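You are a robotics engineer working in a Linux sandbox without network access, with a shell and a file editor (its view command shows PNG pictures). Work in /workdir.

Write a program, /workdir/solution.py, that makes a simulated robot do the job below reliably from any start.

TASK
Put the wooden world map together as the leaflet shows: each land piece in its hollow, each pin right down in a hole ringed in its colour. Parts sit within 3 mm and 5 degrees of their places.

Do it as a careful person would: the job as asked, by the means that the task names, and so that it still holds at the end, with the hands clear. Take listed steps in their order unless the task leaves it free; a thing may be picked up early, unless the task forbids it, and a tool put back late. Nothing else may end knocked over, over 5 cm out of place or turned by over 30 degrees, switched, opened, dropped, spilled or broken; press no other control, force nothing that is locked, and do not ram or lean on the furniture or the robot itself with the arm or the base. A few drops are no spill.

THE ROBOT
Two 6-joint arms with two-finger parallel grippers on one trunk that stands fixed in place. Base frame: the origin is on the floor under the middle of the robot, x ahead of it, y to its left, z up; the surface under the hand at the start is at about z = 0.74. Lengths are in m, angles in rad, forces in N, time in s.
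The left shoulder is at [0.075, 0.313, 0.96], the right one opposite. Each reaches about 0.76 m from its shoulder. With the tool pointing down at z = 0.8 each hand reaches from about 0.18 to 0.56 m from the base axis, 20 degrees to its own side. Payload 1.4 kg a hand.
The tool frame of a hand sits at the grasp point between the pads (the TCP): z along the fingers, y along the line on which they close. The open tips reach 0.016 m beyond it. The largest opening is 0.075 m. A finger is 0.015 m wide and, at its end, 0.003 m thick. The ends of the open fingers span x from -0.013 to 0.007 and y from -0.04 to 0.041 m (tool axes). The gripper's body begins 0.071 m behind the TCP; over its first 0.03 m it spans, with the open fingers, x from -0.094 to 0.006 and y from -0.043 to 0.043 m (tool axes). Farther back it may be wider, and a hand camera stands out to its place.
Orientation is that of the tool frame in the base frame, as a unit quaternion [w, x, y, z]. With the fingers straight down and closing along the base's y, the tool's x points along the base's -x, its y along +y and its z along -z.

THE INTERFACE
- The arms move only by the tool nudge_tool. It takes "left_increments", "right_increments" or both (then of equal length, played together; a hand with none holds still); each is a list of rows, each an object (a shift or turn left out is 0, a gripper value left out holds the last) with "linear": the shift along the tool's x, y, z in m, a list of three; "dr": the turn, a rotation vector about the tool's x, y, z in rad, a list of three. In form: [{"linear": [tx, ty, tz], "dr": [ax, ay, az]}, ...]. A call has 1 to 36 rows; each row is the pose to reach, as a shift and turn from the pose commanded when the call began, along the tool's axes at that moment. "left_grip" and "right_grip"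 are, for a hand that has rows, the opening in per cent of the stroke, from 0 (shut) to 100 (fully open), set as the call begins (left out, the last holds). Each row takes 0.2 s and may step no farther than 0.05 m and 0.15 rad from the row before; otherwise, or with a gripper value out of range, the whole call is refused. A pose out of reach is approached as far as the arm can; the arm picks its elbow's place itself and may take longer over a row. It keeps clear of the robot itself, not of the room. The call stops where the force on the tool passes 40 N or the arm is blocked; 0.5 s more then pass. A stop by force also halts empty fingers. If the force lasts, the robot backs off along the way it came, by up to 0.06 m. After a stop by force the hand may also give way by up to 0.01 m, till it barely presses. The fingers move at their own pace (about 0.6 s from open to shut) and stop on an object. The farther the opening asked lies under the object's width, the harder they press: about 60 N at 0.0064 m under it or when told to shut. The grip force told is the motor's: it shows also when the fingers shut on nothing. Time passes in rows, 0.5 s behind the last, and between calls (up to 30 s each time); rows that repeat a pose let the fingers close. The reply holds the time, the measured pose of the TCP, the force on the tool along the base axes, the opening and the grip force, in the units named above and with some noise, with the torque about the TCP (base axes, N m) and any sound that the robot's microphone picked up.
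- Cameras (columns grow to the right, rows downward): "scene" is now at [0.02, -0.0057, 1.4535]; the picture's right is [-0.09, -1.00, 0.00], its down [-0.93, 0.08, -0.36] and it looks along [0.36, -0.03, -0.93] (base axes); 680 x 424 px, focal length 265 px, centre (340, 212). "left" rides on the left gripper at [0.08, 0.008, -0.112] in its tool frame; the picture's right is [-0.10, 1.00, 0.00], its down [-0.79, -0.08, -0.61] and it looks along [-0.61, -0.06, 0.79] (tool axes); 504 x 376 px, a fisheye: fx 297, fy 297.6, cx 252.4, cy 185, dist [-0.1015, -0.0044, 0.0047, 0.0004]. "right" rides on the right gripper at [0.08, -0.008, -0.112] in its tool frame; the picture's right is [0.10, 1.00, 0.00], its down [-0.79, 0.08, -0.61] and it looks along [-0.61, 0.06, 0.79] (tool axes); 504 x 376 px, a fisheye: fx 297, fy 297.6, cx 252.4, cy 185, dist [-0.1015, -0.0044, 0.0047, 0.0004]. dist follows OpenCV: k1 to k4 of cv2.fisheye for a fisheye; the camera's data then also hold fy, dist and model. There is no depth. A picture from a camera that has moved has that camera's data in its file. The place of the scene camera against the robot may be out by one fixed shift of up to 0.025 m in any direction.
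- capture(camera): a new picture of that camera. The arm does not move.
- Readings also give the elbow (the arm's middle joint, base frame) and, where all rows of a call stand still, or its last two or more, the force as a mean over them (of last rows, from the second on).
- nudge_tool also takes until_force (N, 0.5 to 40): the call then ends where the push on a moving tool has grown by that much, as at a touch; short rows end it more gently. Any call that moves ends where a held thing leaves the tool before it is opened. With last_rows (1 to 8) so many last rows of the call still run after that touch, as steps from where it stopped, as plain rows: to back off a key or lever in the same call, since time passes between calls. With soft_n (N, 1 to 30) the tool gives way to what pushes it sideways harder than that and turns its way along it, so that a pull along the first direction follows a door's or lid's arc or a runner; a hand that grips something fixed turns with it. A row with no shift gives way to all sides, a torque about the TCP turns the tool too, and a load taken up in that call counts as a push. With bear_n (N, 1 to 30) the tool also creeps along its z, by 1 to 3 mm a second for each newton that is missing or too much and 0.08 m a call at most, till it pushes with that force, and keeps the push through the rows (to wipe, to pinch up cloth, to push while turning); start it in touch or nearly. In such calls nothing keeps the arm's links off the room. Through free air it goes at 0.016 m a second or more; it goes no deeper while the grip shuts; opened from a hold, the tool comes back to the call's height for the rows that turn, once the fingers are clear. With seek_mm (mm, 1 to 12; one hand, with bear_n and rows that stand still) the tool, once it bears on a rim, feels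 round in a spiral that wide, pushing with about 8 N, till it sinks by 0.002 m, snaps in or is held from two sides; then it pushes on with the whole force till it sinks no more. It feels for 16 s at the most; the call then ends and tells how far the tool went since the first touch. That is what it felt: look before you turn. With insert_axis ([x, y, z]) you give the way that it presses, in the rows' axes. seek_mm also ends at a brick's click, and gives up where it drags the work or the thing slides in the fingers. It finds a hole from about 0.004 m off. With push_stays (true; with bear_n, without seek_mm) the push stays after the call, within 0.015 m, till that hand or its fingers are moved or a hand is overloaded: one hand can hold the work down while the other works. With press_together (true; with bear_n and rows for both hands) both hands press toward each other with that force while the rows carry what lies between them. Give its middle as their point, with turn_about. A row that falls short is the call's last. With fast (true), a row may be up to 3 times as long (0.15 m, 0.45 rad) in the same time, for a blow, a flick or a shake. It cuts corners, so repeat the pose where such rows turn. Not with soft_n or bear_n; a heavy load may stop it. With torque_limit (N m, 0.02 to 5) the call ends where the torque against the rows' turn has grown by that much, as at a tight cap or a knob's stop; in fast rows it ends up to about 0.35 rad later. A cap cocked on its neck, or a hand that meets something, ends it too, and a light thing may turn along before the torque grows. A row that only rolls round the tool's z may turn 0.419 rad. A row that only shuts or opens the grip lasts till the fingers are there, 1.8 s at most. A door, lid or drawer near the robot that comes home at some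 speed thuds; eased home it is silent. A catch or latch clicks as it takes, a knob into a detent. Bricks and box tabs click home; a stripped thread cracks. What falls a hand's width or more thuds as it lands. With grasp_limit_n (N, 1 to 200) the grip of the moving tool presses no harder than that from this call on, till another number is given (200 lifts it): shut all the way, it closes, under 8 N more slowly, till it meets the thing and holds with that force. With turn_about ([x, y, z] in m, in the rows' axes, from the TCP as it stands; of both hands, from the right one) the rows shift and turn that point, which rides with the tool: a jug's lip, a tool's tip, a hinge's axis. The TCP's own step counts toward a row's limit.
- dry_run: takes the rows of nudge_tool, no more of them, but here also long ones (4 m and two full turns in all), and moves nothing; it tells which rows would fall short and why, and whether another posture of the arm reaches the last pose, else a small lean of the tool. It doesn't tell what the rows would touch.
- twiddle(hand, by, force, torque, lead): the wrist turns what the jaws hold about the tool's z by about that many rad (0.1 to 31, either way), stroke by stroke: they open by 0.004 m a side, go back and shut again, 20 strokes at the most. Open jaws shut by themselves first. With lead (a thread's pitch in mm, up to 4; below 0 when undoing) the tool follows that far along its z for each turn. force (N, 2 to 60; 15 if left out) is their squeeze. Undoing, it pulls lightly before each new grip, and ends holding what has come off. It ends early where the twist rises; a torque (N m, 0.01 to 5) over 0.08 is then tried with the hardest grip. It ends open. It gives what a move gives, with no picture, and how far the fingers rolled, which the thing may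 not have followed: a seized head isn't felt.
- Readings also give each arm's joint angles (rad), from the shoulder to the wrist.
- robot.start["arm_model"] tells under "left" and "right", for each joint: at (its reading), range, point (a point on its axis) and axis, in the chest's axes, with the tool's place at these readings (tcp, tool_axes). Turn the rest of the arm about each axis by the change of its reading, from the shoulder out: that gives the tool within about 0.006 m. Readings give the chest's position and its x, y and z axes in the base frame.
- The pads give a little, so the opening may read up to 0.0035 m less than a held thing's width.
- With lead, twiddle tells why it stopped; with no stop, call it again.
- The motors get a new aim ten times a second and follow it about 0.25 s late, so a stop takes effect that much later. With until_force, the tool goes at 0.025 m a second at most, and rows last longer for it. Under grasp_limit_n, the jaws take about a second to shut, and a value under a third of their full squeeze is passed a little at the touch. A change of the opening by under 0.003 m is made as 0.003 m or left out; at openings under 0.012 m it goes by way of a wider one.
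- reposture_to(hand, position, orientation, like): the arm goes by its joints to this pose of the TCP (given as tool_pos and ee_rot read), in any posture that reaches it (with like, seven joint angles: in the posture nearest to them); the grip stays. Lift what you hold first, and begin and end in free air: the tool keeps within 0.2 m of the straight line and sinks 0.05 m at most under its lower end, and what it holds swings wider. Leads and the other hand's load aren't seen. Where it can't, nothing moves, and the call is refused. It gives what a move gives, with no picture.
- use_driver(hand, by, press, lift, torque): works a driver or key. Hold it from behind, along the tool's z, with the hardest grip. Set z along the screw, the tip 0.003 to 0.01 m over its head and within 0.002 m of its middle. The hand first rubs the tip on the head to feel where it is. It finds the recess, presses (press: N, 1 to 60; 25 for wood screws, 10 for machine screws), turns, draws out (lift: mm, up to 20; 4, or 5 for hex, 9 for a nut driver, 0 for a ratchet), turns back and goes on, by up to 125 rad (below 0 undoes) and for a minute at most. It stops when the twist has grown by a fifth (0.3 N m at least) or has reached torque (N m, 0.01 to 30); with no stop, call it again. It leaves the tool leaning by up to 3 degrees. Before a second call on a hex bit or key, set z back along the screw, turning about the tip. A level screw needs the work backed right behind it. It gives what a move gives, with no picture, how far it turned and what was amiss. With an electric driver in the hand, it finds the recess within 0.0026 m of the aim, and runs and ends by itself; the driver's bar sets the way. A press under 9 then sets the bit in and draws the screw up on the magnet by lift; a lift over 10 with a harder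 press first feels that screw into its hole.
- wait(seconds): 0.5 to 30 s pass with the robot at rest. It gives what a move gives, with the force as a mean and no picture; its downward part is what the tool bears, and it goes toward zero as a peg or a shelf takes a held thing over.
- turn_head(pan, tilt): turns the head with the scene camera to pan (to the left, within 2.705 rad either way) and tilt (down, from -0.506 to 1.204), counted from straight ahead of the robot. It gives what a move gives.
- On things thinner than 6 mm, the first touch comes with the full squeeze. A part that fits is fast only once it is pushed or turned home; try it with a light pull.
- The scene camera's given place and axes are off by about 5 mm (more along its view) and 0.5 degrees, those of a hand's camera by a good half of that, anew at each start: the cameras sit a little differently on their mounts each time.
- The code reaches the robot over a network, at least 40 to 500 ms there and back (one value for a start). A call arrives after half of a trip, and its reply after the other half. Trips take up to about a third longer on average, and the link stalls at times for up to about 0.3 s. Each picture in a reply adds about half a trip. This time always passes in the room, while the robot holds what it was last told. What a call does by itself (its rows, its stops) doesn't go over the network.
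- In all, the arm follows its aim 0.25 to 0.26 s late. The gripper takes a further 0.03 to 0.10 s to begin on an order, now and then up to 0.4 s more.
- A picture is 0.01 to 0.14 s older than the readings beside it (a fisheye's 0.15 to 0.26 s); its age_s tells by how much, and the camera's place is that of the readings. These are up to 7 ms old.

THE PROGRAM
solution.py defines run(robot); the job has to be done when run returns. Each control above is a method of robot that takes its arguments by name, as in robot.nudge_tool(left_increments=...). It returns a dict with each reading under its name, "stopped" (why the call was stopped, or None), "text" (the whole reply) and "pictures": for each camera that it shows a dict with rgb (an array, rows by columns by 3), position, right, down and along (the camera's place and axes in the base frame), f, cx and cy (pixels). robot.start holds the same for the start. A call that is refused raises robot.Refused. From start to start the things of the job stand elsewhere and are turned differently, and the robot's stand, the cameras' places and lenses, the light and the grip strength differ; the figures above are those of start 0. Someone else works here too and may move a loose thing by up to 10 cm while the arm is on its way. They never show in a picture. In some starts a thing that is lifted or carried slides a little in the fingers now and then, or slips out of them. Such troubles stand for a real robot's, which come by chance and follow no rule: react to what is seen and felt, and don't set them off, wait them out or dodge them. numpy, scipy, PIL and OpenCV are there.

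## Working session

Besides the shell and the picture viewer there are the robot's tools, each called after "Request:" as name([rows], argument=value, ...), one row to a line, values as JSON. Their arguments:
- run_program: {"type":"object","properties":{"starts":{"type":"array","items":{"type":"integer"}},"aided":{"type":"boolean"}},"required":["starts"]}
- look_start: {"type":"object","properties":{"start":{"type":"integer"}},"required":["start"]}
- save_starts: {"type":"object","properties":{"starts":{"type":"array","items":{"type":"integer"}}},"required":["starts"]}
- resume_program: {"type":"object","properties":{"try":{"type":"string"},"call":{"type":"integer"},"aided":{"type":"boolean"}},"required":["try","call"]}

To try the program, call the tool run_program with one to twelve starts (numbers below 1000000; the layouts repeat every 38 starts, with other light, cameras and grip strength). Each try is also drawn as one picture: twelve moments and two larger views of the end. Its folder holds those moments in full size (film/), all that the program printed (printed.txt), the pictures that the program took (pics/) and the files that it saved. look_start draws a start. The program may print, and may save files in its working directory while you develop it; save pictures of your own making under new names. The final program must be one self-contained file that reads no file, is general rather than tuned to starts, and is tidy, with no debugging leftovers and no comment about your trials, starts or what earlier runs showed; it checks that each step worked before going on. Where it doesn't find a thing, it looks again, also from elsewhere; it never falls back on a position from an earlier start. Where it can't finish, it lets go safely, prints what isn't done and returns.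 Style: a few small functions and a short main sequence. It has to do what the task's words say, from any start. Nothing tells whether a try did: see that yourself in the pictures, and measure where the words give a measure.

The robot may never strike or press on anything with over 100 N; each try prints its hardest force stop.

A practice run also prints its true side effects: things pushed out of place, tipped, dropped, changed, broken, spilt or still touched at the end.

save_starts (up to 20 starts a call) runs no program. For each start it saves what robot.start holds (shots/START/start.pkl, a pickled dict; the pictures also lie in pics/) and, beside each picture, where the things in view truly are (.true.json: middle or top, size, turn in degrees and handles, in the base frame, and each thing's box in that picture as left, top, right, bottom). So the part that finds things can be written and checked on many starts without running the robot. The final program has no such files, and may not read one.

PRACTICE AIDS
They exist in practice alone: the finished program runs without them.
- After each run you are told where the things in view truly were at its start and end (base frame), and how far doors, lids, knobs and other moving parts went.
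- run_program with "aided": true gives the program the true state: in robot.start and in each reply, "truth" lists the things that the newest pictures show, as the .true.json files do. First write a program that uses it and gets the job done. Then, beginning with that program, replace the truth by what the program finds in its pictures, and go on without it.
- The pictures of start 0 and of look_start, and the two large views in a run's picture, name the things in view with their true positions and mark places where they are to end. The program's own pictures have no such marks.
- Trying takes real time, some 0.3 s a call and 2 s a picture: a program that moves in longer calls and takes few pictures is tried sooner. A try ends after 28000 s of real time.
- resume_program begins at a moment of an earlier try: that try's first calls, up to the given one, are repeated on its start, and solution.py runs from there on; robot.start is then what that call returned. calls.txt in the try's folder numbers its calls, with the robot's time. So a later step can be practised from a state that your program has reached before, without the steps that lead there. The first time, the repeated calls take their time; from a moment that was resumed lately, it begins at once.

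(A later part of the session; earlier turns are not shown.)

Request:
run_program(starts=[522,523,524,528,495,497,502,514,515,521,525,526], aided=true)

```text
start 522: the program ran to its end; ended at 1186 s after 538 calls; force stops 0; side effects: none; picture: runs/035_start522/film.png
truly, at the start (base frame, m): map board middle [0.34, -0.14, 0.749], turned -86.0 degrees; north america piece middle [0.212, 0.192, 0.756], turned -80.0 degrees; south america piece middle [0.335, 0.279, 0.747], turned -122.0 degrees; greenland piece middle [0.357, 0.143, 0.747], turned 112.0 degrees; africa piece middle [0.435, -0.445, 0.756], turned -78.0 degrees; europe piece middle [0.504, -0.609, 0.747], turned 106.0 degrees; asia piece middle [0.27, -0.53, 0.756], turned -86.0 degrees; australia piece middle [0.604, -0.413, 0.747], turned 166.0 degrees; blue map pin middle [0.454, 0.272, 0.761], turned -92.0 degrees; green map pin middle [0.453, 0.236, 0.761], turned -92.0 degrees; red map pin middle [0.451, 0.2, 0.761], turned -92.0 degrees; yellow map pin middle [0.45, 0.164, 0.761], turned -92.0 degrees; blue map pin middle [0.49, 0.27, 0.761], turned -92.0 degrees; green map pin middle [0.489, 0.234, 0.761], turned -92.0 degrees; red map pin middle [0.487, 0.198, 0.761], turned -92.0 degrees; yellow map pin middle [0.486, 0.162, 0.761], turned -92.0 degrees
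truly, at the end (base frame, m): map board middle [0.34, -0.14, 0.749], turned -86.0 degrees; north america piece middle [0.372, 0.001, 0.77], turned -86.0 degrees; south america piece middle [0.286, -0.068, 0.761], turned -86.0 degrees; greenland piece middle [0.42, -0.075, 0.761], turned -88.0 degrees; africa piece middle [0.323, -0.153, 0.77], turned -86.0 degrees; europe piece middle [0.4, -0.159, 0.761], turned -86.0 degrees; asia piece middle [0.388, -0.257, 0.77], turned -86.0 degrees; australia piece middle [0.293, -0.293, 0.761], turned -86.0 degrees; blue map pin middle [0.369, -0.029, 0.771], turned -126.0 degrees; green map pin middle [0.299, -0.068, 0.771], turned -146.0 degrees; red map pin middle [0.369, 0.002, 0.771], turned -117.0 degrees; yellow map pin middle [0.298, -0.166, 0.771], turned -137.0 degrees; blue map pin middle [0.294, -0.294, 0.771], turned -157.0 degrees; green map pin middle [0.373, -0.261, 0.771], turned -146.0 degrees; red map pin middle [0.402, -0.173, 0.771], turned -136.0 degrees; yellow map pin middle [0.365, -0.223, 0.771], turned -136.0 degrees
                                                                                                                                                                                                                                                                                                                                                                                                                                                                                                                                                                                                                                                                                                                                                                                                                                                                                                                                                                                                                                                                                                                                                                                                                                                                                                                                             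                                                                                                                                                                                                                                                                                                                                                                                                                                                                                                                                                                                                                                                                                                                                                                                                                                                                                                                                                                                                                                                                                                                                                                                                          
real 2109 s, cpu 28 s, setbacks 0 undone []

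start 523: the program ran to its end; ended at 999 s after 509 calls; force stops 0; side effects: none; picture: runs/035_start523/film.png
truly, at the start (base frame, m): map board middle [0.367, -0.003, 0.749], turned -92.0 degrees; north america piece middle [0.277, 0.368, 0.756], turned -84.0 degrees; south america piece middle [0.406, 0.497, 0.747], turned -83.0 degrees; greenland piece middle [0.406, 0.306, 0.747], turned 68.0 degrees; africa piece middle [0.429, -0.297, 0.756], turned -81.0 degrees; europe piece middle [0.558, -0.405, 0.747], turned -17.0 degrees; asia piece middle [0.286, -0.383, 0.756], turned -102.0 degrees; australia piece middle [0.575, -0.252, 0.747], turned -110.0 degrees; blue map pin middle [0.501, 0.373, 0.761], turned -89.0 degrees; green map pin middle [0.501, 0.337, 0.761], turned -89.0 degrees; red map pin middle [0.502, 0.301, 0.761], turned -89.0 degrees; yellow map pin middle [0.502, 0.265, 0.761], turned -89.0 degrees; blue map pin middle [0.537, 0.373, 0.761], turned -89.0 degrees; green map pin middle [0.537, 0.337, 0.761], turned -89.0 degrees; red map pin middle [0.538, 0.301, 0.761], turned -89.0 degrees; yellow map pin middle [0.538, 0.265, 0.761], turned -89.0 degrees
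truly, at the end (base frame, m): map board middle [0.367, -0.003, 0.749], turned -92.0 degrees; north america piece middle [0.411, 0.134, 0.77], turned -92.0 degrees; south america piece middle [0.319, 0.074, 0.761], turned -92.0 degrees; greenland piece middle [0.452, 0.055, 0.761], turned -92.0 degrees; africa piece middle [0.348, -0.015, 0.77], turned -91.0 degrees; europe piece middle [0.425, -0.026, 0.761], turned -91.0 degrees; asia piece middle [0.404, -0.123, 0.77], turned -92.0 degrees; australia piece middle [0.307, -0.151, 0.761], turned -91.0 degrees; blue map pin middle [0.405, 0.105, 0.771], turned -132.0 degrees; green map pin middle [0.332, 0.073, 0.771], turned -133.0 degrees; red map pin middle [0.407, 0.136, 0.771], turned -113.0 degrees; yellow map pin middle [0.322, -0.025, 0.771], turned -131.0 degrees; blue map pin middle [0.308, -0.152, 0.771], turned -162.0 degrees; green map pin middle [0.389, -0.126, 0.771], turned -141.0 degrees; red map pin middle [0.425, -0.04, 0.771], turned -86.0 degrees; yellow map pin middle [0.385, -0.087, 0.771], turned 170.0 degrees
                                                                                                                                                                                                                                                                                                                                                                                                                                                                                                                                                                                                                                                                                                                                                                                                                                                                                                                                                                                                                                                                                                                                                                                                                                                                                                                                               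                                                                                                                                                                                                                                                                                                                                                                                                                                                                                                                                                                                                                                                                                                                                                                                                                                                                                                                                                                                                                                                                                                                                                                                                        
real 1927 s, cpu 25 s, setbacks 0 undone []

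start 524: the program ran to its end; ended at 1357 s after 550 calls; force stops 0; side effects: none; picture: runs/035_start524/film.png
truly, at the start (base frame, m): map board middle [0.299, -0.073, 0.749], turned -92.0 degrees; north america piece middle [0.229, 0.306, 0.756], turned -89.0 degrees; south america piece middle [0.354, 0.326, 0.747], turned 55.0 degrees; greenland piece middle [0.32, 0.216, 0.747], turned 57.0 degrees; africa piece middle [0.378, -0.415, 0.756], turned -91.0 degrees; europe piece middle [0.441, -0.615, 0.747], turned 138.0 degrees; asia piece middle [0.216, -0.473, 0.756], turned -103.0 degrees; australia piece middle [0.532, -0.452, 0.747], turned 67.0 degrees; blue map pin middle [0.562, 0.254, 0.761], turned -84.0 degrees; green map pin middle [0.566, 0.218, 0.761], turned -84.0 degrees; blue map pin middle [0.598, 0.258, 0.761], turned -84.0 degrees; map leaflet middle [0.623, -0.133, 0.873], turned -79.0 degrees
truly, at the end (base frame, m): map board middle [0.299, -0.073, 0.749], turned -92.0 degrees; north america piece middle [0.344, 0.064, 0.77], turned -93.0 degrees; south america piece middle [0.252, 0.005, 0.761], turned -93.0 degrees; greenland piece middle [0.384, -0.017, 0.761], turned -92.0 degrees; africa piece middle [0.28, -0.085, 0.77], turned -92.0 degrees; europe piece middle [0.356, -0.097, 0.761], turned -92.0 degrees; asia piece middle [0.335, -0.194, 0.77], turned -92.0 degrees; australia piece middle [0.236, -0.221, 0.761], turned -93.0 degrees; blue map pin middle [0.338, 0.034, 0.771], turned -13.0 degrees; green map pin middle [0.264, 0.004, 0.771], turned -123.0 degrees; red map pin middle [0.341, 0.066, 0.771], turned -104.0 degrees; yellow map pin middle [0.255, -0.095, 0.771], turned -151.0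 degrees; blue map pin middle [0.237, -0.222, 0.771], turned -154.0 degrees; green map pin middle [0.32, -0.196, 0.771], turned -132.0 degrees; yellow map pin middle [0.316, -0.157, 0.771], turned -142.0 degrees
                                                                                                                                                                                                                                                                                                                                                                                                                                                                                                                                                                                                                                                                                                                                                                                                                                                                                                                                                                                                                                                                                                                                                                                                                                                                                                                                                                                                                                                                                                                                                                                                                                                                                                                                                                                                                                                                                                                                                                                                                                                                                                                                                                                                                                                                            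                                                                                                                                                                                                                                                                           
real 2312 s, cpu 26 s, setbacks 0 undone []

start 528: the program ran to its end; ended at 1431 s after 599 calls; force stops 0; side effects: none; picture: runs/035_start528/film.png
truly, at the start (base frame, m): map board middle [0.44, -0.128, 0.749], turned -91.0 degrees; north america piece middle [0.357, 0.211, 0.756], turned -88.0 degrees; south america piece middle [0.484, 0.324, 0.747], turned -3.0 degrees; greenland piece middle [0.49, 0.222, 0.747], turned 103.0 degrees; africa piece middle [0.422, -0.429, 0.756], turned -84.0 degrees; europe piece middle [0.39, -0.593, 0.747], turned 177.0 degrees; asia piece middle [0.273, -0.516, 0.756], turned -93.0 degrees; australia piece middle [0.485, -0.547, 0.747], turned -167.0 degrees; blue map pin middle [0.593, 0.246, 0.761], turned -96.0 degrees; green map pin middle [0.589, 0.21, 0.761], turned -96.0 degrees; blue map pin middle [0.629, 0.242, 0.761], turned -96.0 degrees
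truly, at the end (base frame, m): map board middle [0.44, -0.128, 0.749], turned -91.0 degrees; north america piece middle [0.482, 0.01, 0.77], turned -92.0 degrees; south america piece middle [0.391, -0.052, 0.761], turned -92.0 degrees; greenland piece middle [0.525, -0.07, 0.761], turned -91.0 degrees; africa piece middle [0.422, -0.14, 0.77], turned -92.0 degrees; europe piece middle [0.498, -0.152, 0.761], turned -92.0 degrees; asia piece middle [0.478, -0.249, 0.77], turned -91.0 degrees; australia piece middle [0.38, -0.278, 0.761], turned -92.0 degrees; blue map pin middle [0.381, -0.278, 0.771], turned -152.0 degrees; red map pin middle [0.583, 0.174, 0.761], turned -96.0 degrees; blue map pin middle [0.627, 0.241, 0.761], turned -96.0 degrees; green map pin middle [0.623, 0.206, 0.761], turned -96.0 degrees; red map pin middle [0.619, 0.17, 0.761], turned -96.0 degrees; yellow map pin middle [0.774, 0.15, 0.746], turned -75.0 degrees; pin holder middle [0.603, 0.189, 0.749], turned -96.0 degrees; map leaflet middle [0.777, -0.158, 0.873], turned -107.0 degrees
                                                                                                                                                                                                                                                                                                                                                                                                                                                                                                                                                                                                                                                                                                                                                                                                                                                                                                                                                                                                                                                                                                                                                                                                                                                                                                                                                                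                                                                                                                                                                                                                                                                                                                                                                                                                                                                                                                                                                                                                                                                                                                                                                                                                                                                                                                                                                                                                                 
real 2019 s, cpu 63 s, setbacks 8 undone ['the green pin of South America', 'the red pin of North America', 'the blue pin of North America', 'the red pin of Europe', 'the yellow pin of Africa']

start 495: the program ran to its end; ended at 1463 s after 639 calls; force stops 0; side effects: none; picture: runs/035_start495/film.png
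truly, at the start (base frame, m): map board middle [0.382, -0.115, 0.749], turned -96.0 degrees; north america piece middle [0.375, 0.226, 0.756], turned -100.0 degrees; south america piece middle [0.498, 0.358, 0.747], turned -55.0 degrees; greenland piece middle [0.47, 0.168, 0.747], turned 129.0 degrees; africa piece middle [0.419, -0.442, 0.756], turned -77.0 degrees; europe piece middle [0.488, -0.606, 0.747], turned 161.0 degrees; asia piece middle [0.252, -0.447, 0.756], turned -88.0 degrees; australia piece middle [0.533, -0.443, 0.747], turned 180.0 degrees; blue map pin middle [0.556, 0.234, 0.761], turned -62.0 degrees; green map pin middle [0.573, 0.202, 0.761], turned -62.0 degrees; red map pin middle [0.59, 0.17, 0.761], turned -62.0 degrees; yellow map pin middle [0.607, 0.139, 0.761], turned -62.0 degrees; blue map pin middle [0.587, 0.251, 0.761], turned -62.0 degrees; green map pin middle [0.604, 0.219, 0.761], turned -62.0 degrees; red map pin middle [0.621, 0.187, 0.761], turned -62.0 degrees; yellow map pin middle [0.639, 0.156, 0.761], turned -62.0 degrees
truly, at the end (base frame, m): map board middle [0.382, -0.115, 0.749], turned -96.0 degrees; north america piece middle [0.436, 0.019, 0.77], turned -96.0 degrees; south america piece middle [0.339, -0.035, 0.761], turned -96.0 degrees; greenland piece middle [0.47, -0.064, 0.761], turned -97.0 degrees; africa piece middle [0.363, -0.127, 0.77], turned -96.0 degrees; europe piece middle [0.438, -0.144, 0.761], turned -96.0 degrees; asia piece middle [0.41, -0.239, 0.77], turned -96.0 degrees; australia piece middle [0.31, -0.259, 0.761], turned -96.0 degrees; blue map pin middle [0.428, -0.01, 0.771], turned -94.0 degrees; green map pin middle [0.352, -0.037, 0.771], turned 4.0 degrees; red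 map pin middle [0.433, 0.021, 0.771], turned -67.0 degrees; yellow map pin middle [0.336, -0.135, 0.771], turned -107.0 degrees; blue map pin middle [0.311, -0.26, 0.771], turned -126.0 degrees; green map pin middle [0.395, -0.241, 0.771], turned -116.0 degrees; red map pin middle [0.438, -0.158, 0.771], turned -96.0 degrees; yellow map pin middle [0.394, -0.201, 0.771], turned -107.0 degrees
                                                                                                                                                                                                                                                                                                                                                                                                                                                                                                                                                                                                                                                                                                                                                                                                                                                                                                                                                                                                                                                                                                                                                                                                                                                                                                                                                                                                                                                                                                                                                                                                                                                                                                                                                                                                                                                                                                                                                                                                                                                                                   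                                                                                                                                                                                                                                                                                                                                                                                                                                                                    
real 2566 s, cpu 31 s, setbacks 1 undone []

start 497: the program ran to its end; ended at 1228 s after 590 calls; force stops 1, the hardest at 40 N; side effects: none; picture: runs/035_start497/film.png
truly, at the start (base frame, m): map board middle [0.375, -0.157, 0.749], turned -90.0 degrees; north america piece middle [0.252, 0.213, 0.756], turned -76.0 degrees; south america piece middle [0.38, 0.259, 0.747], turned -170.0 degrees; greenland piece middle [0.35, 0.14, 0.747], turned -81.0 degrees; africa piece middle [0.46, -0.46, 0.756], turned 3.0 degrees; europe piece middle [0.523, -0.593, 0.747], turned 138.0 degrees; asia piece middle [0.286, -0.58, 0.756], turned -107.0 degrees; australia piece middle [0.628, -0.423, 0.747], turned -169.0 degrees; blue map pin middle [0.549, 0.241, 0.761], turned -127.0 degrees; green map pin middle [0.527, 0.212, 0.761], turned -127.0 degrees; red map pin middle [0.505, 0.183, 0.761], turned -127.0 degrees; yellow map pin middle [0.483, 0.155, 0.761], turned -127.0 degrees; blue map pin middle [0.577, 0.219, 0.761], turned -127.0 degrees; green map pin middle [0.556, 0.19, 0.761], turned -127.0 degrees; red map pin middle [0.534, 0.162, 0.761], turned -127.0 degrees; yellow map pin middle [0.512, 0.133, 0.761], turned -127.0 degrees
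truly, at the end (base frame, m): map board middle [0.375, -0.157, 0.749], turned -90.0 degrees; north america piece middle [0.414, -0.018, 0.77], turned -90.0 degrees; south america piece middle [0.324, -0.082, 0.761], turned -90.0 degrees; greenland piece middle [0.458, -0.097, 0.761], turned -89.0 degrees; africa piece middle [0.357, -0.17, 0.77], turned -89.0 degrees; europe piece middle [0.434, -0.179, 0.761], turned -90.0 degrees; asia piece middle [0.417, -0.277, 0.77], turned -90.0 degrees; australia piece middle [0.32, -0.308, 0.761], turned -90.0 degrees; blue map pin middle [0.321, -0.309, 0.771], turned 170.0 degrees; green map pin middle [0.402, -0.28, 0.771], turned 180.0 degrees; red map pin middle [0.435, -0.194, 0.771], turned -160.0 degrees; yellow map pin middle [0.396, -0.241, 0.771], turned -160.0 degrees; green map pin middle [0.336, -0.082, 0.771], turned 20.0 degrees; red map pin middle [0.411, -0.016, 0.771], turned -141.0 degrees
                                                                                                                                                                                                                                                                                                                                                                                                                                                                                                                                                                                                                                                                                                                                                                                                                                                                                                                                                                                                                                                                                                                                                                                                                                                                                                                                                                                                                                                                                     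                                                                                                                                                                                                                                                                                                                                                                                                                                                                                                                                                                                                                                                                                                                                                                                                                                                                                                                                                                                                                                                                  
real 2194 s, cpu 37 s, setbacks 1 undone []

start 502: the program ran to its end; ended at 1497 s after 631 calls; force stops 0; side effects: none; picture: runs/035_start502/film.png
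truly, at the start (base frame, m): map board middle [0.38, -0.101, 0.749], turned -83.0 degrees; north america piece middle [0.227, 0.218, 0.756], turned -71.0 degrees; south america piece middle [0.355, 0.431, 0.747], turned 122.0 degrees; greenland piece middle [0.364, 0.212, 0.747], turned 115.0 degrees; africa piece middle [0.435, -0.41, 0.756], turned 77.0 degrees; europe piece middle [0.482, -0.523, 0.747], turned -88.0 degrees; asia piece middle [0.298, -0.5, 0.756], turned -81.0 degrees; australia piece middle [0.577, -0.445, 0.747], turned 12.0 degrees; blue map pin middle [0.358, 0.287, 0.746], turned 3.0 degrees; green map pin middle [0.54, 0.242, 0.761], turned -85.0 degrees; red map pin middle [0.543, 0.206, 0.761], turned -85.0 degrees; yellow map pin middle [0.545, 0.17, 0.761], turned -85.0 degrees; blue map pin middle [0.572, 0.281, 0.761], turned -85.0 degrees; green map pin middle [0.575, 0.245, 0.761], turned -85.0 degrees; red map pin middle [0.578, 0.209, 0.761], turned -85.0 degrees; yellow map pin middle [0.581, 0.173, 0.761], turned -85.0 degrees
truly, at the end (base frame, m): map board middle [0.38, -0.101, 0.749], turned -83.0 degrees; north america piece middle [0.401, 0.042, 0.77], turned -83.0 degrees; south america piece middle [0.319, -0.033, 0.761], turned -82.0 degrees; greenland piece middle [0.455, -0.031, 0.761], turned -82.0 degrees; africa piece middle [0.363, -0.116, 0.77], turned -83.0 degrees; europe piece middle [0.44, -0.115, 0.761], turned -83.0 degrees; asia piece middle [0.436, -0.214, 0.77], turned -82.0 degrees; australia piece middle [0.343, -0.257, 0.761], turned -82.0 degrees; blue map pin middle [0.4, 0.012, 0.771], turned 76.0 degrees; green map pin middle [0.332, -0.031, 0.771], turned -43.0 degrees; red map pin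 middle [0.397, 0.043, 0.771], turned -27.0 degrees; yellow map pin middle [0.339, -0.13, 0.771], turned -123.0 degrees; blue map pin middle [0.344, -0.258, 0.771], turned -142.0 degrees; green map pin middle [0.422, -0.219, 0.771], turned -131.0 degrees; red map pin middle [0.443, -0.129, 0.771], turned -132.0 degrees; yellow map pin middle [0.411, -0.181, 0.771], turned -123.0 degrees
                                                                                                                                                                                                                                                                                                                                                                                                                                                                                                                                                                                                                                                                                                                                                                                                                                                                                                                                                                                                                                                                                                                                                                                                                                                                                                                                                                                                                                                                                                                                                                                                                                                                                                                                                                                                                                                                                                                                                                                                                                                                                          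                                                                                                                                                                                                                                                                                                                                                                                                                                                             
real 2604 s, cpu 36 s, setbacks 1 undone []

start 514: the program ran to its end; ended at 1573 s after 779 calls; force stops 0; side effects: none; picture: runs/035_start514/film.png
truly, at the start (base frame, m): map board middle [0.396, 0.017, 0.749], turned -91.0 degrees; north america piece middle [0.223, 0.339, 0.756], turned -86.0 degrees; south america piece middle [0.34, 0.5, 0.747], turned -22.0 degrees; greenland piece middle [0.327, 0.336, 0.747], turned -83.0 degrees; africa piece middle [0.502, -0.275, 0.756], turned -78.0 degrees; europe piece middle [0.526, -0.447, 0.747], turned 111.0 degrees; asia piece middle [0.294, -0.371, 0.756], turned -89.0 degrees; australia piece middle [0.643, -0.367, 0.747], turned -100.0 degrees; blue map pin middle [0.564, 0.346, 0.761], turned -84.0 degrees; green map pin middle [0.567, 0.31, 0.761], turned -84.0 degrees; red map pin middle [0.571, 0.274, 0.761], turned -84.0 degrees; yellow map pin middle [0.429, 0.311, 0.746], turned -148.0 degrees; blue map pin middle [0.6, 0.349, 0.761], turned -84.0 degrees; green map pin middle [0.603, 0.313, 0.761], turned -84.0 degrees; red map pin middle [0.607, 0.278, 0.761], turned -84.0 degrees; yellow map pin middle [0.412, 0.375, 0.746], turned -18.0 degrees
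truly, at the end (base frame, m): map board middle [0.397, 0.017, 0.749], turned -91.0 degrees; north america piece middle [0.438, 0.154, 0.77], turned -91.0 degrees; south america piece middle [0.347, 0.093, 0.761], turned -91.0 degrees; greenland piece middle [0.481, 0.075, 0.761], turned -91.0 degrees; africa piece middle [0.377, 0.005, 0.77], turned -91.0 degrees; europe piece middle [0.454, -0.007, 0.761], turned -91.0 degrees; asia piece middle [0.435, -0.104, 0.77], turned -90.0 degrees; australia piece middle [0.338, -0.133, 0.761], turned -91.0 degrees; blue map pin middle [0.433, 0.124, 0.771], turned 95.0 degrees; green map pin middle [0.36, 0.093, 0.771], turned -15.0 degrees; red map pin middle [0.569, 0.281, 0.764], turned -79.0 degrees; red map pin middle [0.455, -0.021, 0.771], turned -78.0 degrees; pin holder middle [0.59, 0.292, 0.749], turned -84.0 degrees; map leaflet middle [0.728, -0.021, 0.873], turned -100.0 degrees; notebook middle [0.721, 0.643, 0.746], turned -75.0 degrees
                                                                                                                                                                                                                                                                                                                                                                                                                                                                                                                                                                                                                                                                                                                                                                                                                                                                                                                                                                                                                                                                                                                                                                                                                                                                                                                                                                                                                                        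                                                                                                                                                                                                                                                                                                                                                                                                                                                                                                                                                                                                                                                                                                                                                                                                                                                                                                                                                                                                                                                                                 
real 2502 s, cpu 65 s, setbacks 8 undone ['the red pin of North America']

start 515: the program ran to its end; ended at 1148 s after 524 calls; force stops 0; side effects: none; picture: runs/035_start515/film.png
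truly, at the start (base frame, m): map board middle [0.351, -0.159, 0.749], turned -95.0 degrees; north america piece middle [0.34, 0.162, 0.756], turned -87.0 degrees; south america piece middle [0.331, 0.309, 0.747], turned -140.0 degrees; greenland piece middle [0.449, 0.169, 0.747], turned -83.0 degrees; africa piece middle [0.442, -0.489, 0.756], turned -65.0 degrees; europe piece middle [0.474, -0.635, 0.747], turned 44.0 degrees; asia piece middle [0.284, -0.512, 0.756], turned -88.0 degrees; australia piece middle [0.554, -0.403, 0.747], turned -56.0 degrees; blue map pin middle [0.531, 0.27, 0.761], turned -98.0 degrees; green map pin middle [0.526, 0.234, 0.761], turned -98.0 degrees; red map pin middle [0.521, 0.198, 0.761], turned -98.0 degrees; yellow map pin middle [0.516, 0.163, 0.761], turned -98.0 degrees; blue map pin middle [0.567, 0.264, 0.761], turned -98.0 degrees; green map pin middle [0.562, 0.229, 0.761], turned -98.0 degrees; red map pin middle [0.557, 0.193, 0.761], turned -98.0 degrees; pin holder middle [0.541, 0.214, 0.749], turned -98.0 degrees
truly, at the end (base frame, m): map board middle [0.351, -0.159, 0.749], turned -95.0 degrees; north america piece middle [0.404, -0.024, 0.77], turned -95.0 degrees; south america piece middle [0.309, -0.08, 0.761], turned -95.0 degrees; greenland piece middle [0.44, -0.107, 0.761], turned -96.0 degrees; africa piece middle [0.331, -0.17, 0.77], turned -95.0 degrees; europe piece middle [0.407, -0.187, 0.761], turned -95.0 degrees; asia piece middle [0.381, -0.282, 0.77], turned -95.0 degrees; australia piece middle [0.281, -0.303, 0.761], turned -95.0 degrees; blue map pin middle [0.282, -0.304, 0.771], turned -164.0 degrees; green map pin middle [0.366, -0.284, 0.771], turned -155.0 degrees;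 red map pin middle [0.407, -0.202, 0.771], turned -136.0 degrees; red map pin middle [0.401, -0.022, 0.771], turned -107.0 degrees
                                                                                                                                                                                                                                                                                                                                                                                                                                                                                                                                                                                                                                                                                                                                                                                                                                                                                                                                                                                                                                                                                                                                                                                                                                                                                                                                                                                                                                                                                                                                                                                                                                                                                                                                                                                                                                                                                                                                                                                                                                                                                                                                                                                                                                                                                                                                                            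                                                                                                                                                                                           
real 2082 s, cpu 28 s, setbacks 0 undone []

start 521: the program ran to its end; ended at 1640 s after 765 calls; force stops 0; side effects: none; picture: runs/035_start521/film.png
truly, at the start (base frame, m): map board middle [0.363, -0.16, 0.749], turned -84.0 degrees; north america piece middle [0.239, 0.196, 0.756], turned -81.0 degrees; south america piece middle [0.267, 0.332, 0.747], turned 103.0 degrees; greenland piece middle [0.378, 0.19, 0.747], turned -77.0 degrees; africa piece middle [0.437, -0.468, 0.756], turned -114.0 degrees; europe piece middle [0.517, -0.667, 0.747], turned 43.0 degrees; asia piece middle [0.29, -0.522, 0.756], turned -90.0 degrees; australia piece middle [0.55, -0.43, 0.747], turned -72.0 degrees; blue map pin middle [0.462, 0.252, 0.761], turned -85.0 degrees; green map pin middle [0.465, 0.216, 0.761], turned -85.0 degrees; red map pin middle [0.468, 0.18, 0.761], turned -85.0 degrees; yellow map pin middle [0.525, 0.059, 0.746], turned -42.0 degrees; blue map pin middle [0.498, 0.255, 0.761], turned -85.0 degrees; green map pin middle [0.501, 0.219, 0.761], turned -85.0 degrees; red map pin middle [0.504, 0.183, 0.761], turned -85.0 degrees; yellow map pin middle [0.614, 0.183, 0.746], turned 173.0 degrees
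truly, at the end (base frame, m): map board middle [0.362, -0.16, 0.749], turned -84.0 degrees; north america piece middle [0.387, -0.018, 0.77], turned -84.0 degrees; south america piece middle [0.303, -0.09, 0.761], turned -84.0 degrees; greenland piece middle [0.439, -0.092, 0.761], turned -84.0 degrees; africa piece middle [0.345, -0.175, 0.77], turned -85.0 degrees; europe piece middle [0.422, -0.176, 0.761], turned -84.0 degrees; asia piece middle [0.415, -0.275, 0.77], turned -84.0 degrees; australia piece middle [0.322, -0.315, 0.761], turned -84.0 degrees; green map pin middle [0.316, -0.089, 0.771], turned -175.0 degrees; red map pin middle [0.383, -0.017, 0.771], turned -117.0 degrees; yellow map pin middle [0.321, -0.188, 0.771], turned 1.0 degrees; blue map pin middle [0.323, -0.316, 0.771], turned -94.0 degrees; green map pin middle [0.4, -0.28, 0.771], turned -136.0 degrees; yellow map pin middle [0.391, -0.241, 0.771], turned 8.0 degrees
                                                                                                                                                                                                                                                                                                                                                                                                                                                                                                                                                                                                                                                                                                                                                                                                                                                                                                                                                                                                                                                                                                                                                                                                                                                                                                                                                                                                                                                                                       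                                                                                                                                                                                                                                                                                                                                                                                                                                                                                                                                                                                                                                                                                                                                                                                                                                                                                                                                                                                                                                                                
real 2686 s, cpu 50 s, setbacks 2 undone []

start 525: the program ran to its end; ended at 1115 s after 550 calls; force stops 0; side effects: none; picture: runs/035_start525/film.png
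truly, at the start (base frame, m): map board middle [0.4, -0.031, 0.749], turned -86.0 degrees; north america piece middle [0.263, 0.346, 0.756], turned -70.0 degrees; south america piece middle [0.241, 0.47, 0.747], turned -75.0 degrees; greenland piece middle [0.389, 0.301, 0.747], turned -112.0 degrees; africa piece middle [0.474, -0.325, 0.756], turned -70.0 degrees; europe piece middle [0.568, -0.43, 0.747], turned -163.0 degrees; asia piece middle [0.328, -0.387, 0.756], turned -85.0 degrees; australia piece middle [0.702, -0.263, 0.747], turned -68.0 degrees; blue map pin middle [0.513, 0.385, 0.761], turned -89.0 degrees; green map pin middle [0.513, 0.349, 0.761], turned -89.0 degrees; red map pin middle [0.513, 0.313, 0.761], turned -89.0 degrees; yellow map pin middle [0.514, 0.277, 0.761], turned -89.0 degrees; blue map pin middle [0.549, 0.385, 0.761], turned -89.0 degrees; green map pin middle [0.549, 0.349, 0.761], turned -89.0 degrees; red map pin middle [0.549, 0.313, 0.761], turned -89.0 degrees; yellow map pin middle [0.55, 0.277, 0.761], turned -89.0 degrees
truly, at the end (base frame, m): map board middle [0.401, -0.031, 0.749], turned -86.0 degrees; north america piece middle [0.43, 0.11, 0.77], turned -86.0 degrees; south america piece middle [0.346, 0.04, 0.761], turned -86.0 degrees; greenland piece middle [0.479, 0.035, 0.761], turned -86.0 degrees; africa piece middle [0.383, -0.046, 0.77], turned -85.0 degrees; europe piece middle [0.461, -0.05, 0.761], turned -85.0 degrees; asia piece middle [0.449, -0.148, 0.77], turned -86.0 degrees; australia piece middle [0.356, -0.184, 0.761], turned -86.0 degrees; blue map pin middle [0.427, 0.08, 0.771], turned -126.0 degrees; green map pin middle [0.358, 0.041, 0.771], turned -146.0 degrees; red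 map pin middle [0.426, 0.111, 0.771], turned -116.0 degrees; yellow map pin middle [0.359, -0.058, 0.771], turned -126.0 degrees; blue map pin middle [0.357, -0.185, 0.771], turned -156.0 degrees; green map pin middle [0.435, -0.152, 0.771], turned -146.0 degrees; red map pin middle [0.463, -0.064, 0.771], turned -135.0 degrees; yellow map pin middle [0.426, -0.114, 0.771], turned -135.0 degrees
                                                                                                                                                                                                                                                                                                                                                                                                                                                                                                                                                                                                                                                                                                                                                                                                                                                                                                                                                                                                                                                                                                                                                                                                                                                                                                                                                                                                                                                                                                                                                                                                                                                                                                                                                                                                                                                                                                                                                                                                                                                                                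                                                                                                                                                                                                                                                                                                                                                                                                                                                                       
real 2262 s, cpu 28 s, setbacks 0 undone []

start 526: the program ran to its end; ended at 1128 s after 526 calls; force stops 0; side effects: none; picture: runs/035_start526/film.png
truly, at the start (base frame, m): map board middle [0.363, -0.188, 0.749], turned -94.0 degrees; north america piece middle [0.291, 0.158, 0.756], turned 88.0 degrees; south america piece middle [0.414, 0.307, 0.747], turned -86.0 degrees; greenland piece middle [0.426, 0.096, 0.747], turned -97.0 degrees; africa piece middle [0.465, -0.538, 0.756], turned -76.0 degrees; europe piece middle [0.362, -0.656, 0.747], turned 81.0 degrees; asia piece middle [0.246, -0.523, 0.756], turned -92.0 degrees; australia piece middle [0.531, -0.413, 0.747], turned -17.0 degrees; blue map pin middle [0.515, 0.202, 0.761], turned -92.0 degrees; green map pin middle [0.513, 0.166, 0.761], turned -92.0 degrees; red map pin middle [0.512, 0.13, 0.761], turned -92.0 degrees; yellow map pin middle [0.511, 0.094, 0.761], turned -92.0 degrees; blue map pin middle [0.551, 0.2, 0.761], turned -92.0 degrees; green map pin middle [0.549, 0.164, 0.761], turned -92.0 degrees; red map pin middle [0.548, 0.128, 0.761], turned -92.0 degrees; yellow map pin middle [0.546, 0.092, 0.761], turned -92.0 degrees
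truly, at the end (base frame, m): map board middle [0.363, -0.188, 0.749], turned -94.0 degrees; north america piece middle [0.412, -0.052, 0.77], turned -94.0 degrees; south america piece middle [0.318, -0.109, 0.761], turned -94.0 degrees; greenland piece middle [0.45, -0.134, 0.761], turned -93.0 degrees; africa piece middle [0.343, -0.199, 0.77], turned -94.0 degrees; europe piece middle [0.42, -0.213, 0.761], turned -94.0 degrees; asia piece middle [0.396, -0.31, 0.77], turned -94.0 degrees; australia piece middle [0.297, -0.333, 0.761], turned -94.0 degrees; blue map pin middle [0.298, -0.334, 0.771], turned -72.0 degrees; green map pin middle [0.381, -0.312, 0.771], turned -104.0 degrees; red map pin middle [0.421, -0.228, 0.771], turned -123.0 degrees; yellow map pin middle [0.378, -0.273, 0.771], turned -122.0 degrees; blue map pin middle [0.405, -0.082, 0.771], turned -124.0 degrees; green map pin middle [0.331, -0.11, 0.771], turned 75.0 degrees; red map pin middle [0.408, -0.051, 0.771], turned -114.0 degrees; yellow map pin middle [0.318, -0.208, 0.771], turned -134.0 degrees
                                                                                                                                                                                                                                                                                                                                                                                                                                                                                                                                                                                                                                                                                                                                                                                                                                                                                                                                                                                                                                                                                                                                                                                                                                                                                                                                             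                                                                                                                                                                                                                                                                                                                                                                                                                                                                                                                                                                                                                                                                                                                                                                                                                                                                                                                                                                                                                                                                                                                                                                                                          
real 2044 s, cpu 28 s, setbacks 0 undone []
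```

```bash
cd /workdir && cp final_033.py solution.py; cat tools/pr.sh; for s in 528 514 495 497 502 521; do echo "== $s"; grep -a "SETBACK" runs/035_start$s/printed.txt | cut -c1-150; done; grep -a "BRING" runs/035_start528/printed.txt | cut -c1-120 | tail -8
```

```text
#!/bin/bash
# pr.sh RUN from to [all]
awk -v a=$2 -v b=$3 '{c=substr($1,2)+0} c>=a&&c<=b' /workdir/runs/$1*/printed.txt | if [ -z "$4" ]; then grep -v "refresh.*\] $\|candidate"; else cat; fi | sed 's/  */ /g' | cut -c1-170
== 528
   [373 p135 t844] SETBACK the hole in Asia is not to be seen
   [505 p163 t1160] SETBACK the fingers missed the yellow pin
   [531 p169 t1224] SETBACK the fingers missed the yellow pin
   [551 p173 t1278] SETBACK the fingers missed the yellow pin
   [565 p177 t1320] SETBACK no way to take the yellow pin to its place
   [577 p180 t1358] SETBACK no way to take the yellow pin to its place
   [587 p182 t1393] SETBACK no way to take the yellow pin to its place
   [599 p185 t1430] SETBACK no way to take the yellow pin to its place
== 514
   [118 p49 t298] SETBACK the left arm stopped: stopped in row 8 (left hand): the held thing left the tool; the commanded pose is now the measured one
   [181 p70 t406] SETBACK the fingers of the right hand don't get down
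   [543 p172 t1108] SETBACK the yellow pin doesn't sit right
   [684 p206 t1398] SETBACK the fingers missed the green pin
   [761 p228 t1540] SETBACK no way to take the red pin to its place
   [767 p230 t1551] SETBACK no way to take the red pin to its place
   [773 p232 t1562] SETBACK no way to take the red pin to its place
   [779 p234 t1573] SETBACK no way to take the red pin to its place
== 495
   [507 p159 t1149] SETBACK the blue pin doesn't sit right
== 497
   [256 p100 t516] SETBACK the Asia doesn't sit right
== 502
   [146 p59 t357] SETBACK North America doesn't go into its hollow
== 521
   [140 p55 t342] SETBACK the hollow is not to be seen
   [217 p80 t502] SETBACK the Europe has slipped in the fingers
   [220 p83 t533] BRING Australia hollow cpu 41
   [251 p94 t594] BRING Europe hollow cpu 42
   [275 p102 t634] BRING Africa hollow cpu 42
   [298 p111 t673] BRING Asia hollow cpu 43
   [322 p120 t715] BRING blue pin hole in Australia cpu 44
   [357 p129 t806] BRING green pin hole in Asia cpu 46
   [452 p150 t1032] BRING yellow pin hole in Asia cpu 51
   [488 p159 t1123] BRING yellow pin hole in Africa cpu 53
```

```bash
cd /workdir && bash tools/pr.sh 035_start528 357 600 | grep -v "survey\| travel\|INSERT" | cut -c1-190 | head -90
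```

```text
 [357 p129 t806] CHECK blue pin [-0.02 -0. -0.47] proud 0.0 T[0.381, -0.278] [0.756, 0.786] t1
 [357 p129 t806] BRING green pin hole in Asia cpu 46
 [357 p129 t806] plan green pin left to hole in Asia [ 0.45 -0.26] cost 5.35 hold 9 lean 0.87 leeway 0.0
 [361 p130 t821] at [-3.12 0.45 -1.37 2.24 -7.75 -1.07] [2.1 0.5 0.4]
 [364 p131 t824] at [-0.39 -0.47 -0.24 1.6 -0.73 1.33] [ 0. 0.4 -0.5]
 [365 p131 t825] width 12.0 10.5
 [373 p135 t844] refresh board 0.27 [-1.78 2. 2.08 16.21 27.63 -6.9 ] LOW
 [373 p135 t844] refresh Asia 0.32 [ 0.24 -1.3 -1.39 -0.97 8.58 -12.58] LOW
 [373 p135 t844] SETBACK the hole in Asia is not to be seen
 [386 p136 t882] CHECK Asia [-0.04 0.46 -0.69] app 0.7 top 0.4 T[0.478, -0.248] [0.754, 0.786] t0
 [389 p137 t893] streaks [19.19 0.65]
 [389 p137 t893] plan green pin left to spot on the table [0.37 0.27] cost 6.19 hold 21 lean 0.00 leeway 0.0
 [394 p138 t904] felt 0.3
 [397 p139 t909] at [-0.86 0.56 -2.72 -9.78 -0.4 2.11] [0.8 0.8 0.1]
 [399 p139 t911] at [-0.09 -0.74 0.07 -0.57 2.7 0.49] [-0.3 0. 0.5]
 [400 p139 t913] width 12.0 10.5
 [411 p141 t934] streaks [29.11 0.7 ]
 [411 p141 t934] plan green pin right to hole in Asia [ 0.45 -0.26] cost 4.47 hold 17 lean 0.78 leeway 0.0
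 [417 p142 t958] felt 5.5
 [420 p143 t964] at [1.67 0.48 0.45 0.42 4.75 1.96] [0. 2. 0.8]
 [423 p143 t967] at [ 1.41 0.46 0.68 3.81 -0.42 -0.65] [-0.8 0. 0.5]
 [424 p143 t969] width 12.0 10.5
 [428 p144 t982] refresh green pin 0.47 [0.46 0.1 0.3 0.01 0.35 0. ] LOW
 [432 p146 t989] refresh green pin 0.55 [ 0.48 -0.02 0.31 0.02 0.37 -0. ] LOW
 [437 p147 t1002] PUSHED 1 [ -1.73 31.87 5.24 -53.15 -69.74 -5.7 ] [ 0.6 -2.2 6.5] 21
 [442 p148 t1010] plan green pin right to hole in Asia [ 0.45 -0.25] cost 0.43 hold 0 lean 0.13 leeway 0.0
 [448 p149 t1025] PUSHED 1 [-1.77 37.72 9.68 -6.41 -7.29 2.32] [-1.8 -0.7 5.4] 31
 [452 p150 t1032] CHECK green pin [-0.08 -0.01 -0.29] proud 0.2 T[0.463, -0.251] [0.756, 0.786] t0
 [452 p150 t1032] BRING yellow pin hole in Asia cpu 51
 [452 p150 t1032] plan yellow pin left to hole in Asia [ 0.44 -0.22] cost 2.57 hold 7 lean 0.69 leeway 0.0
 [457 p151 t1050] at [-2.8 -1.82 -1.38 2.56 -5.08 -0.04] [-1.1 1.7 1.5]
 [460 p152 t1052] at [ 0.07 0.24 -0.56 0.92 -2.46 0.31] [-0.6 0.5 0.6]
 [461 p152 t1054] width 12.0 10.5
 [471 p156 t1078] PUSHED 1 [ 1.87 13.96 48.38 16.68 -3.99 -0.4 ] [-5. 5.9 4.4] 33
 [476 p157 t1087] plan yellow pin right to hole in Asia [ 0.44 -0.22] cost 0.47 hold 0 lean 0.15 leeway 0.0
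 [484 p158 t1116] PUSHED 1 [ 3.59 29.05 17.12 -13.96 -3.7 -1.04] [1.2 0.1 7. ] 30
 [488 p159 t1123] CHECK yellow pin [-0.24 -0.06 0.14] proud 0.7 T[0.459, -0.213] [0.756, 0.786] t0
 [488 p159 t1123] BRING yellow pin hole in Africa cpu 53
 [493 p161 t1140] pins [None, 'blue', None, 'green', 'red', 'red', None, None]
 [493 p161 t1140] streaks [ 6.69 20.88]
 [493 p161 t1140] plan yellow pin left to hole in pin holder [0.59 0.24] cost 4.24 hold 17 lean 0.78 leeway 0.0
 [497 p162 t1149] felt 2.7
 [500 p163 t1154] at [-3.24 -1.1 -3.2 2.51 -9.32 0.08] [ 0. -0.8 -0.4]
 [503 p163 t1157] at [-0.72 -0.06 0.77 0.86 -0.41 0.82] [-0.8 -0.4 0.3]
 [504 p163 t1159] width 12.0 0.0
 [505 p163 t1160] SETBACK the fingers missed the yellow pin
 [511 p164 t1181] CHECK Africa [-1.42 -0.62 0.57] app 0.8 top 0.1 T[0.422, -0.14] [0.754, 0.786] t0
 [515 p165 t1196] streaks [ 6.77 11.43]
 [517 p166 t1199] streaks [6.84 9.44]
 [519 p167 t1203] streaks [14.92 2.61]
 [519 p167 t1203] plan yellow pin left to hole in pin holder [0.59 0.24] cost 5.08 hold 18 lean 0.70 leeway 0.0
 [523 p168 t1212] felt 1.2
 [527 p169 t1218] at [ 1.42 0.36 -0.11 -0.44 5. -3.87] [-0.8 0.4 -1.3]
 [529 p169 t1221] at [-0.78 -0.6 -0.56 1.55 -1.28 1.76] [1. 0.7 0.2]
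 [530 p169 t1222] width 12.0 0.0
 [531 p169 t1224] SETBACK the fingers missed the yellow pin
 [537 p170 t1244] CHECK Africa [-0.96 -0.3 0.07] app 0.7 top -0.1 T[0.422, -0.14] [0.754, 0.786] t0
 [540 p171 t1258] streaks [ 4.33 11.89]
 [540 p171 t1258] plan yellow pin left to hole in pin holder [0.59 0.24] cost 5.69 hold 17 lean 0.78 leeway 0.0
 [544 p172 t1267] felt -0.0
 [547 p173 t1272] at [-3.94 -0.59 -3.48 5.63 -8.86 -3.07] [-0.1 0.4 0.1]
 [549 p173 t1275] at [ 0.8 -0.5 0.01 -3.86 -0.57 1.33] [-1.6 1.2 0. ]
 [550 p173 t1276] width 12.0 0.0
 [551 p173 t1278] SETBACK the fingers missed the yellow pin
 [557 p174 t1298] CHECK Africa [-1.19 -0.48 0.35] app 0.7 top -0.0 T[0.422, -0.14] [0.754, 0.786] t0
 [561 p175 t1313] streaks [9.91 4.98]
 [563 p176 t1316] streaks [10.78 11.05]
 [565 p177 t1320] streaks [0.89 5.88]
 [565 p177 t1320] SETBACK no way to take the yellow pin to its place
 [571 p178 t1339] CHECK Africa [-1.38 -0.47 0.49] app 0.8 top 0.0 T[0.422, -0.14] [0.754, 0.786] t0
 [575 p179 t1355] streaks [15.13 7.95]
 [577 p180 t1358] streaks [0.67 7.39]
 [577 p180 t1358] SETBACK no way to take the yellow pin to its place
 [583 p181 t1378] CHECK Africa [-1.72 -0.74 0.87] app 0.9 top 0.3 T[0.422, -0.14] [0.754, 0.786] t0
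 [587 p182 t1393] streaks [15.52 5.74]
 [587 p182 t1393] SETBACK no way to take the yellow pin to its place
 [593 p183 t1412] CHECK Africa [-1.45 -0.57 0.57] app 0.8 top 0.1 T[0.422, -0.14] [0.754, 0.786] t0
 [597 p184 t1427] streaks [12.18 16.86]
 [599 p185 t1430] streaks [ 1.83 11.16]
 [599 p185 t1430] SETBACK no way to take the yellow pin to its place
```

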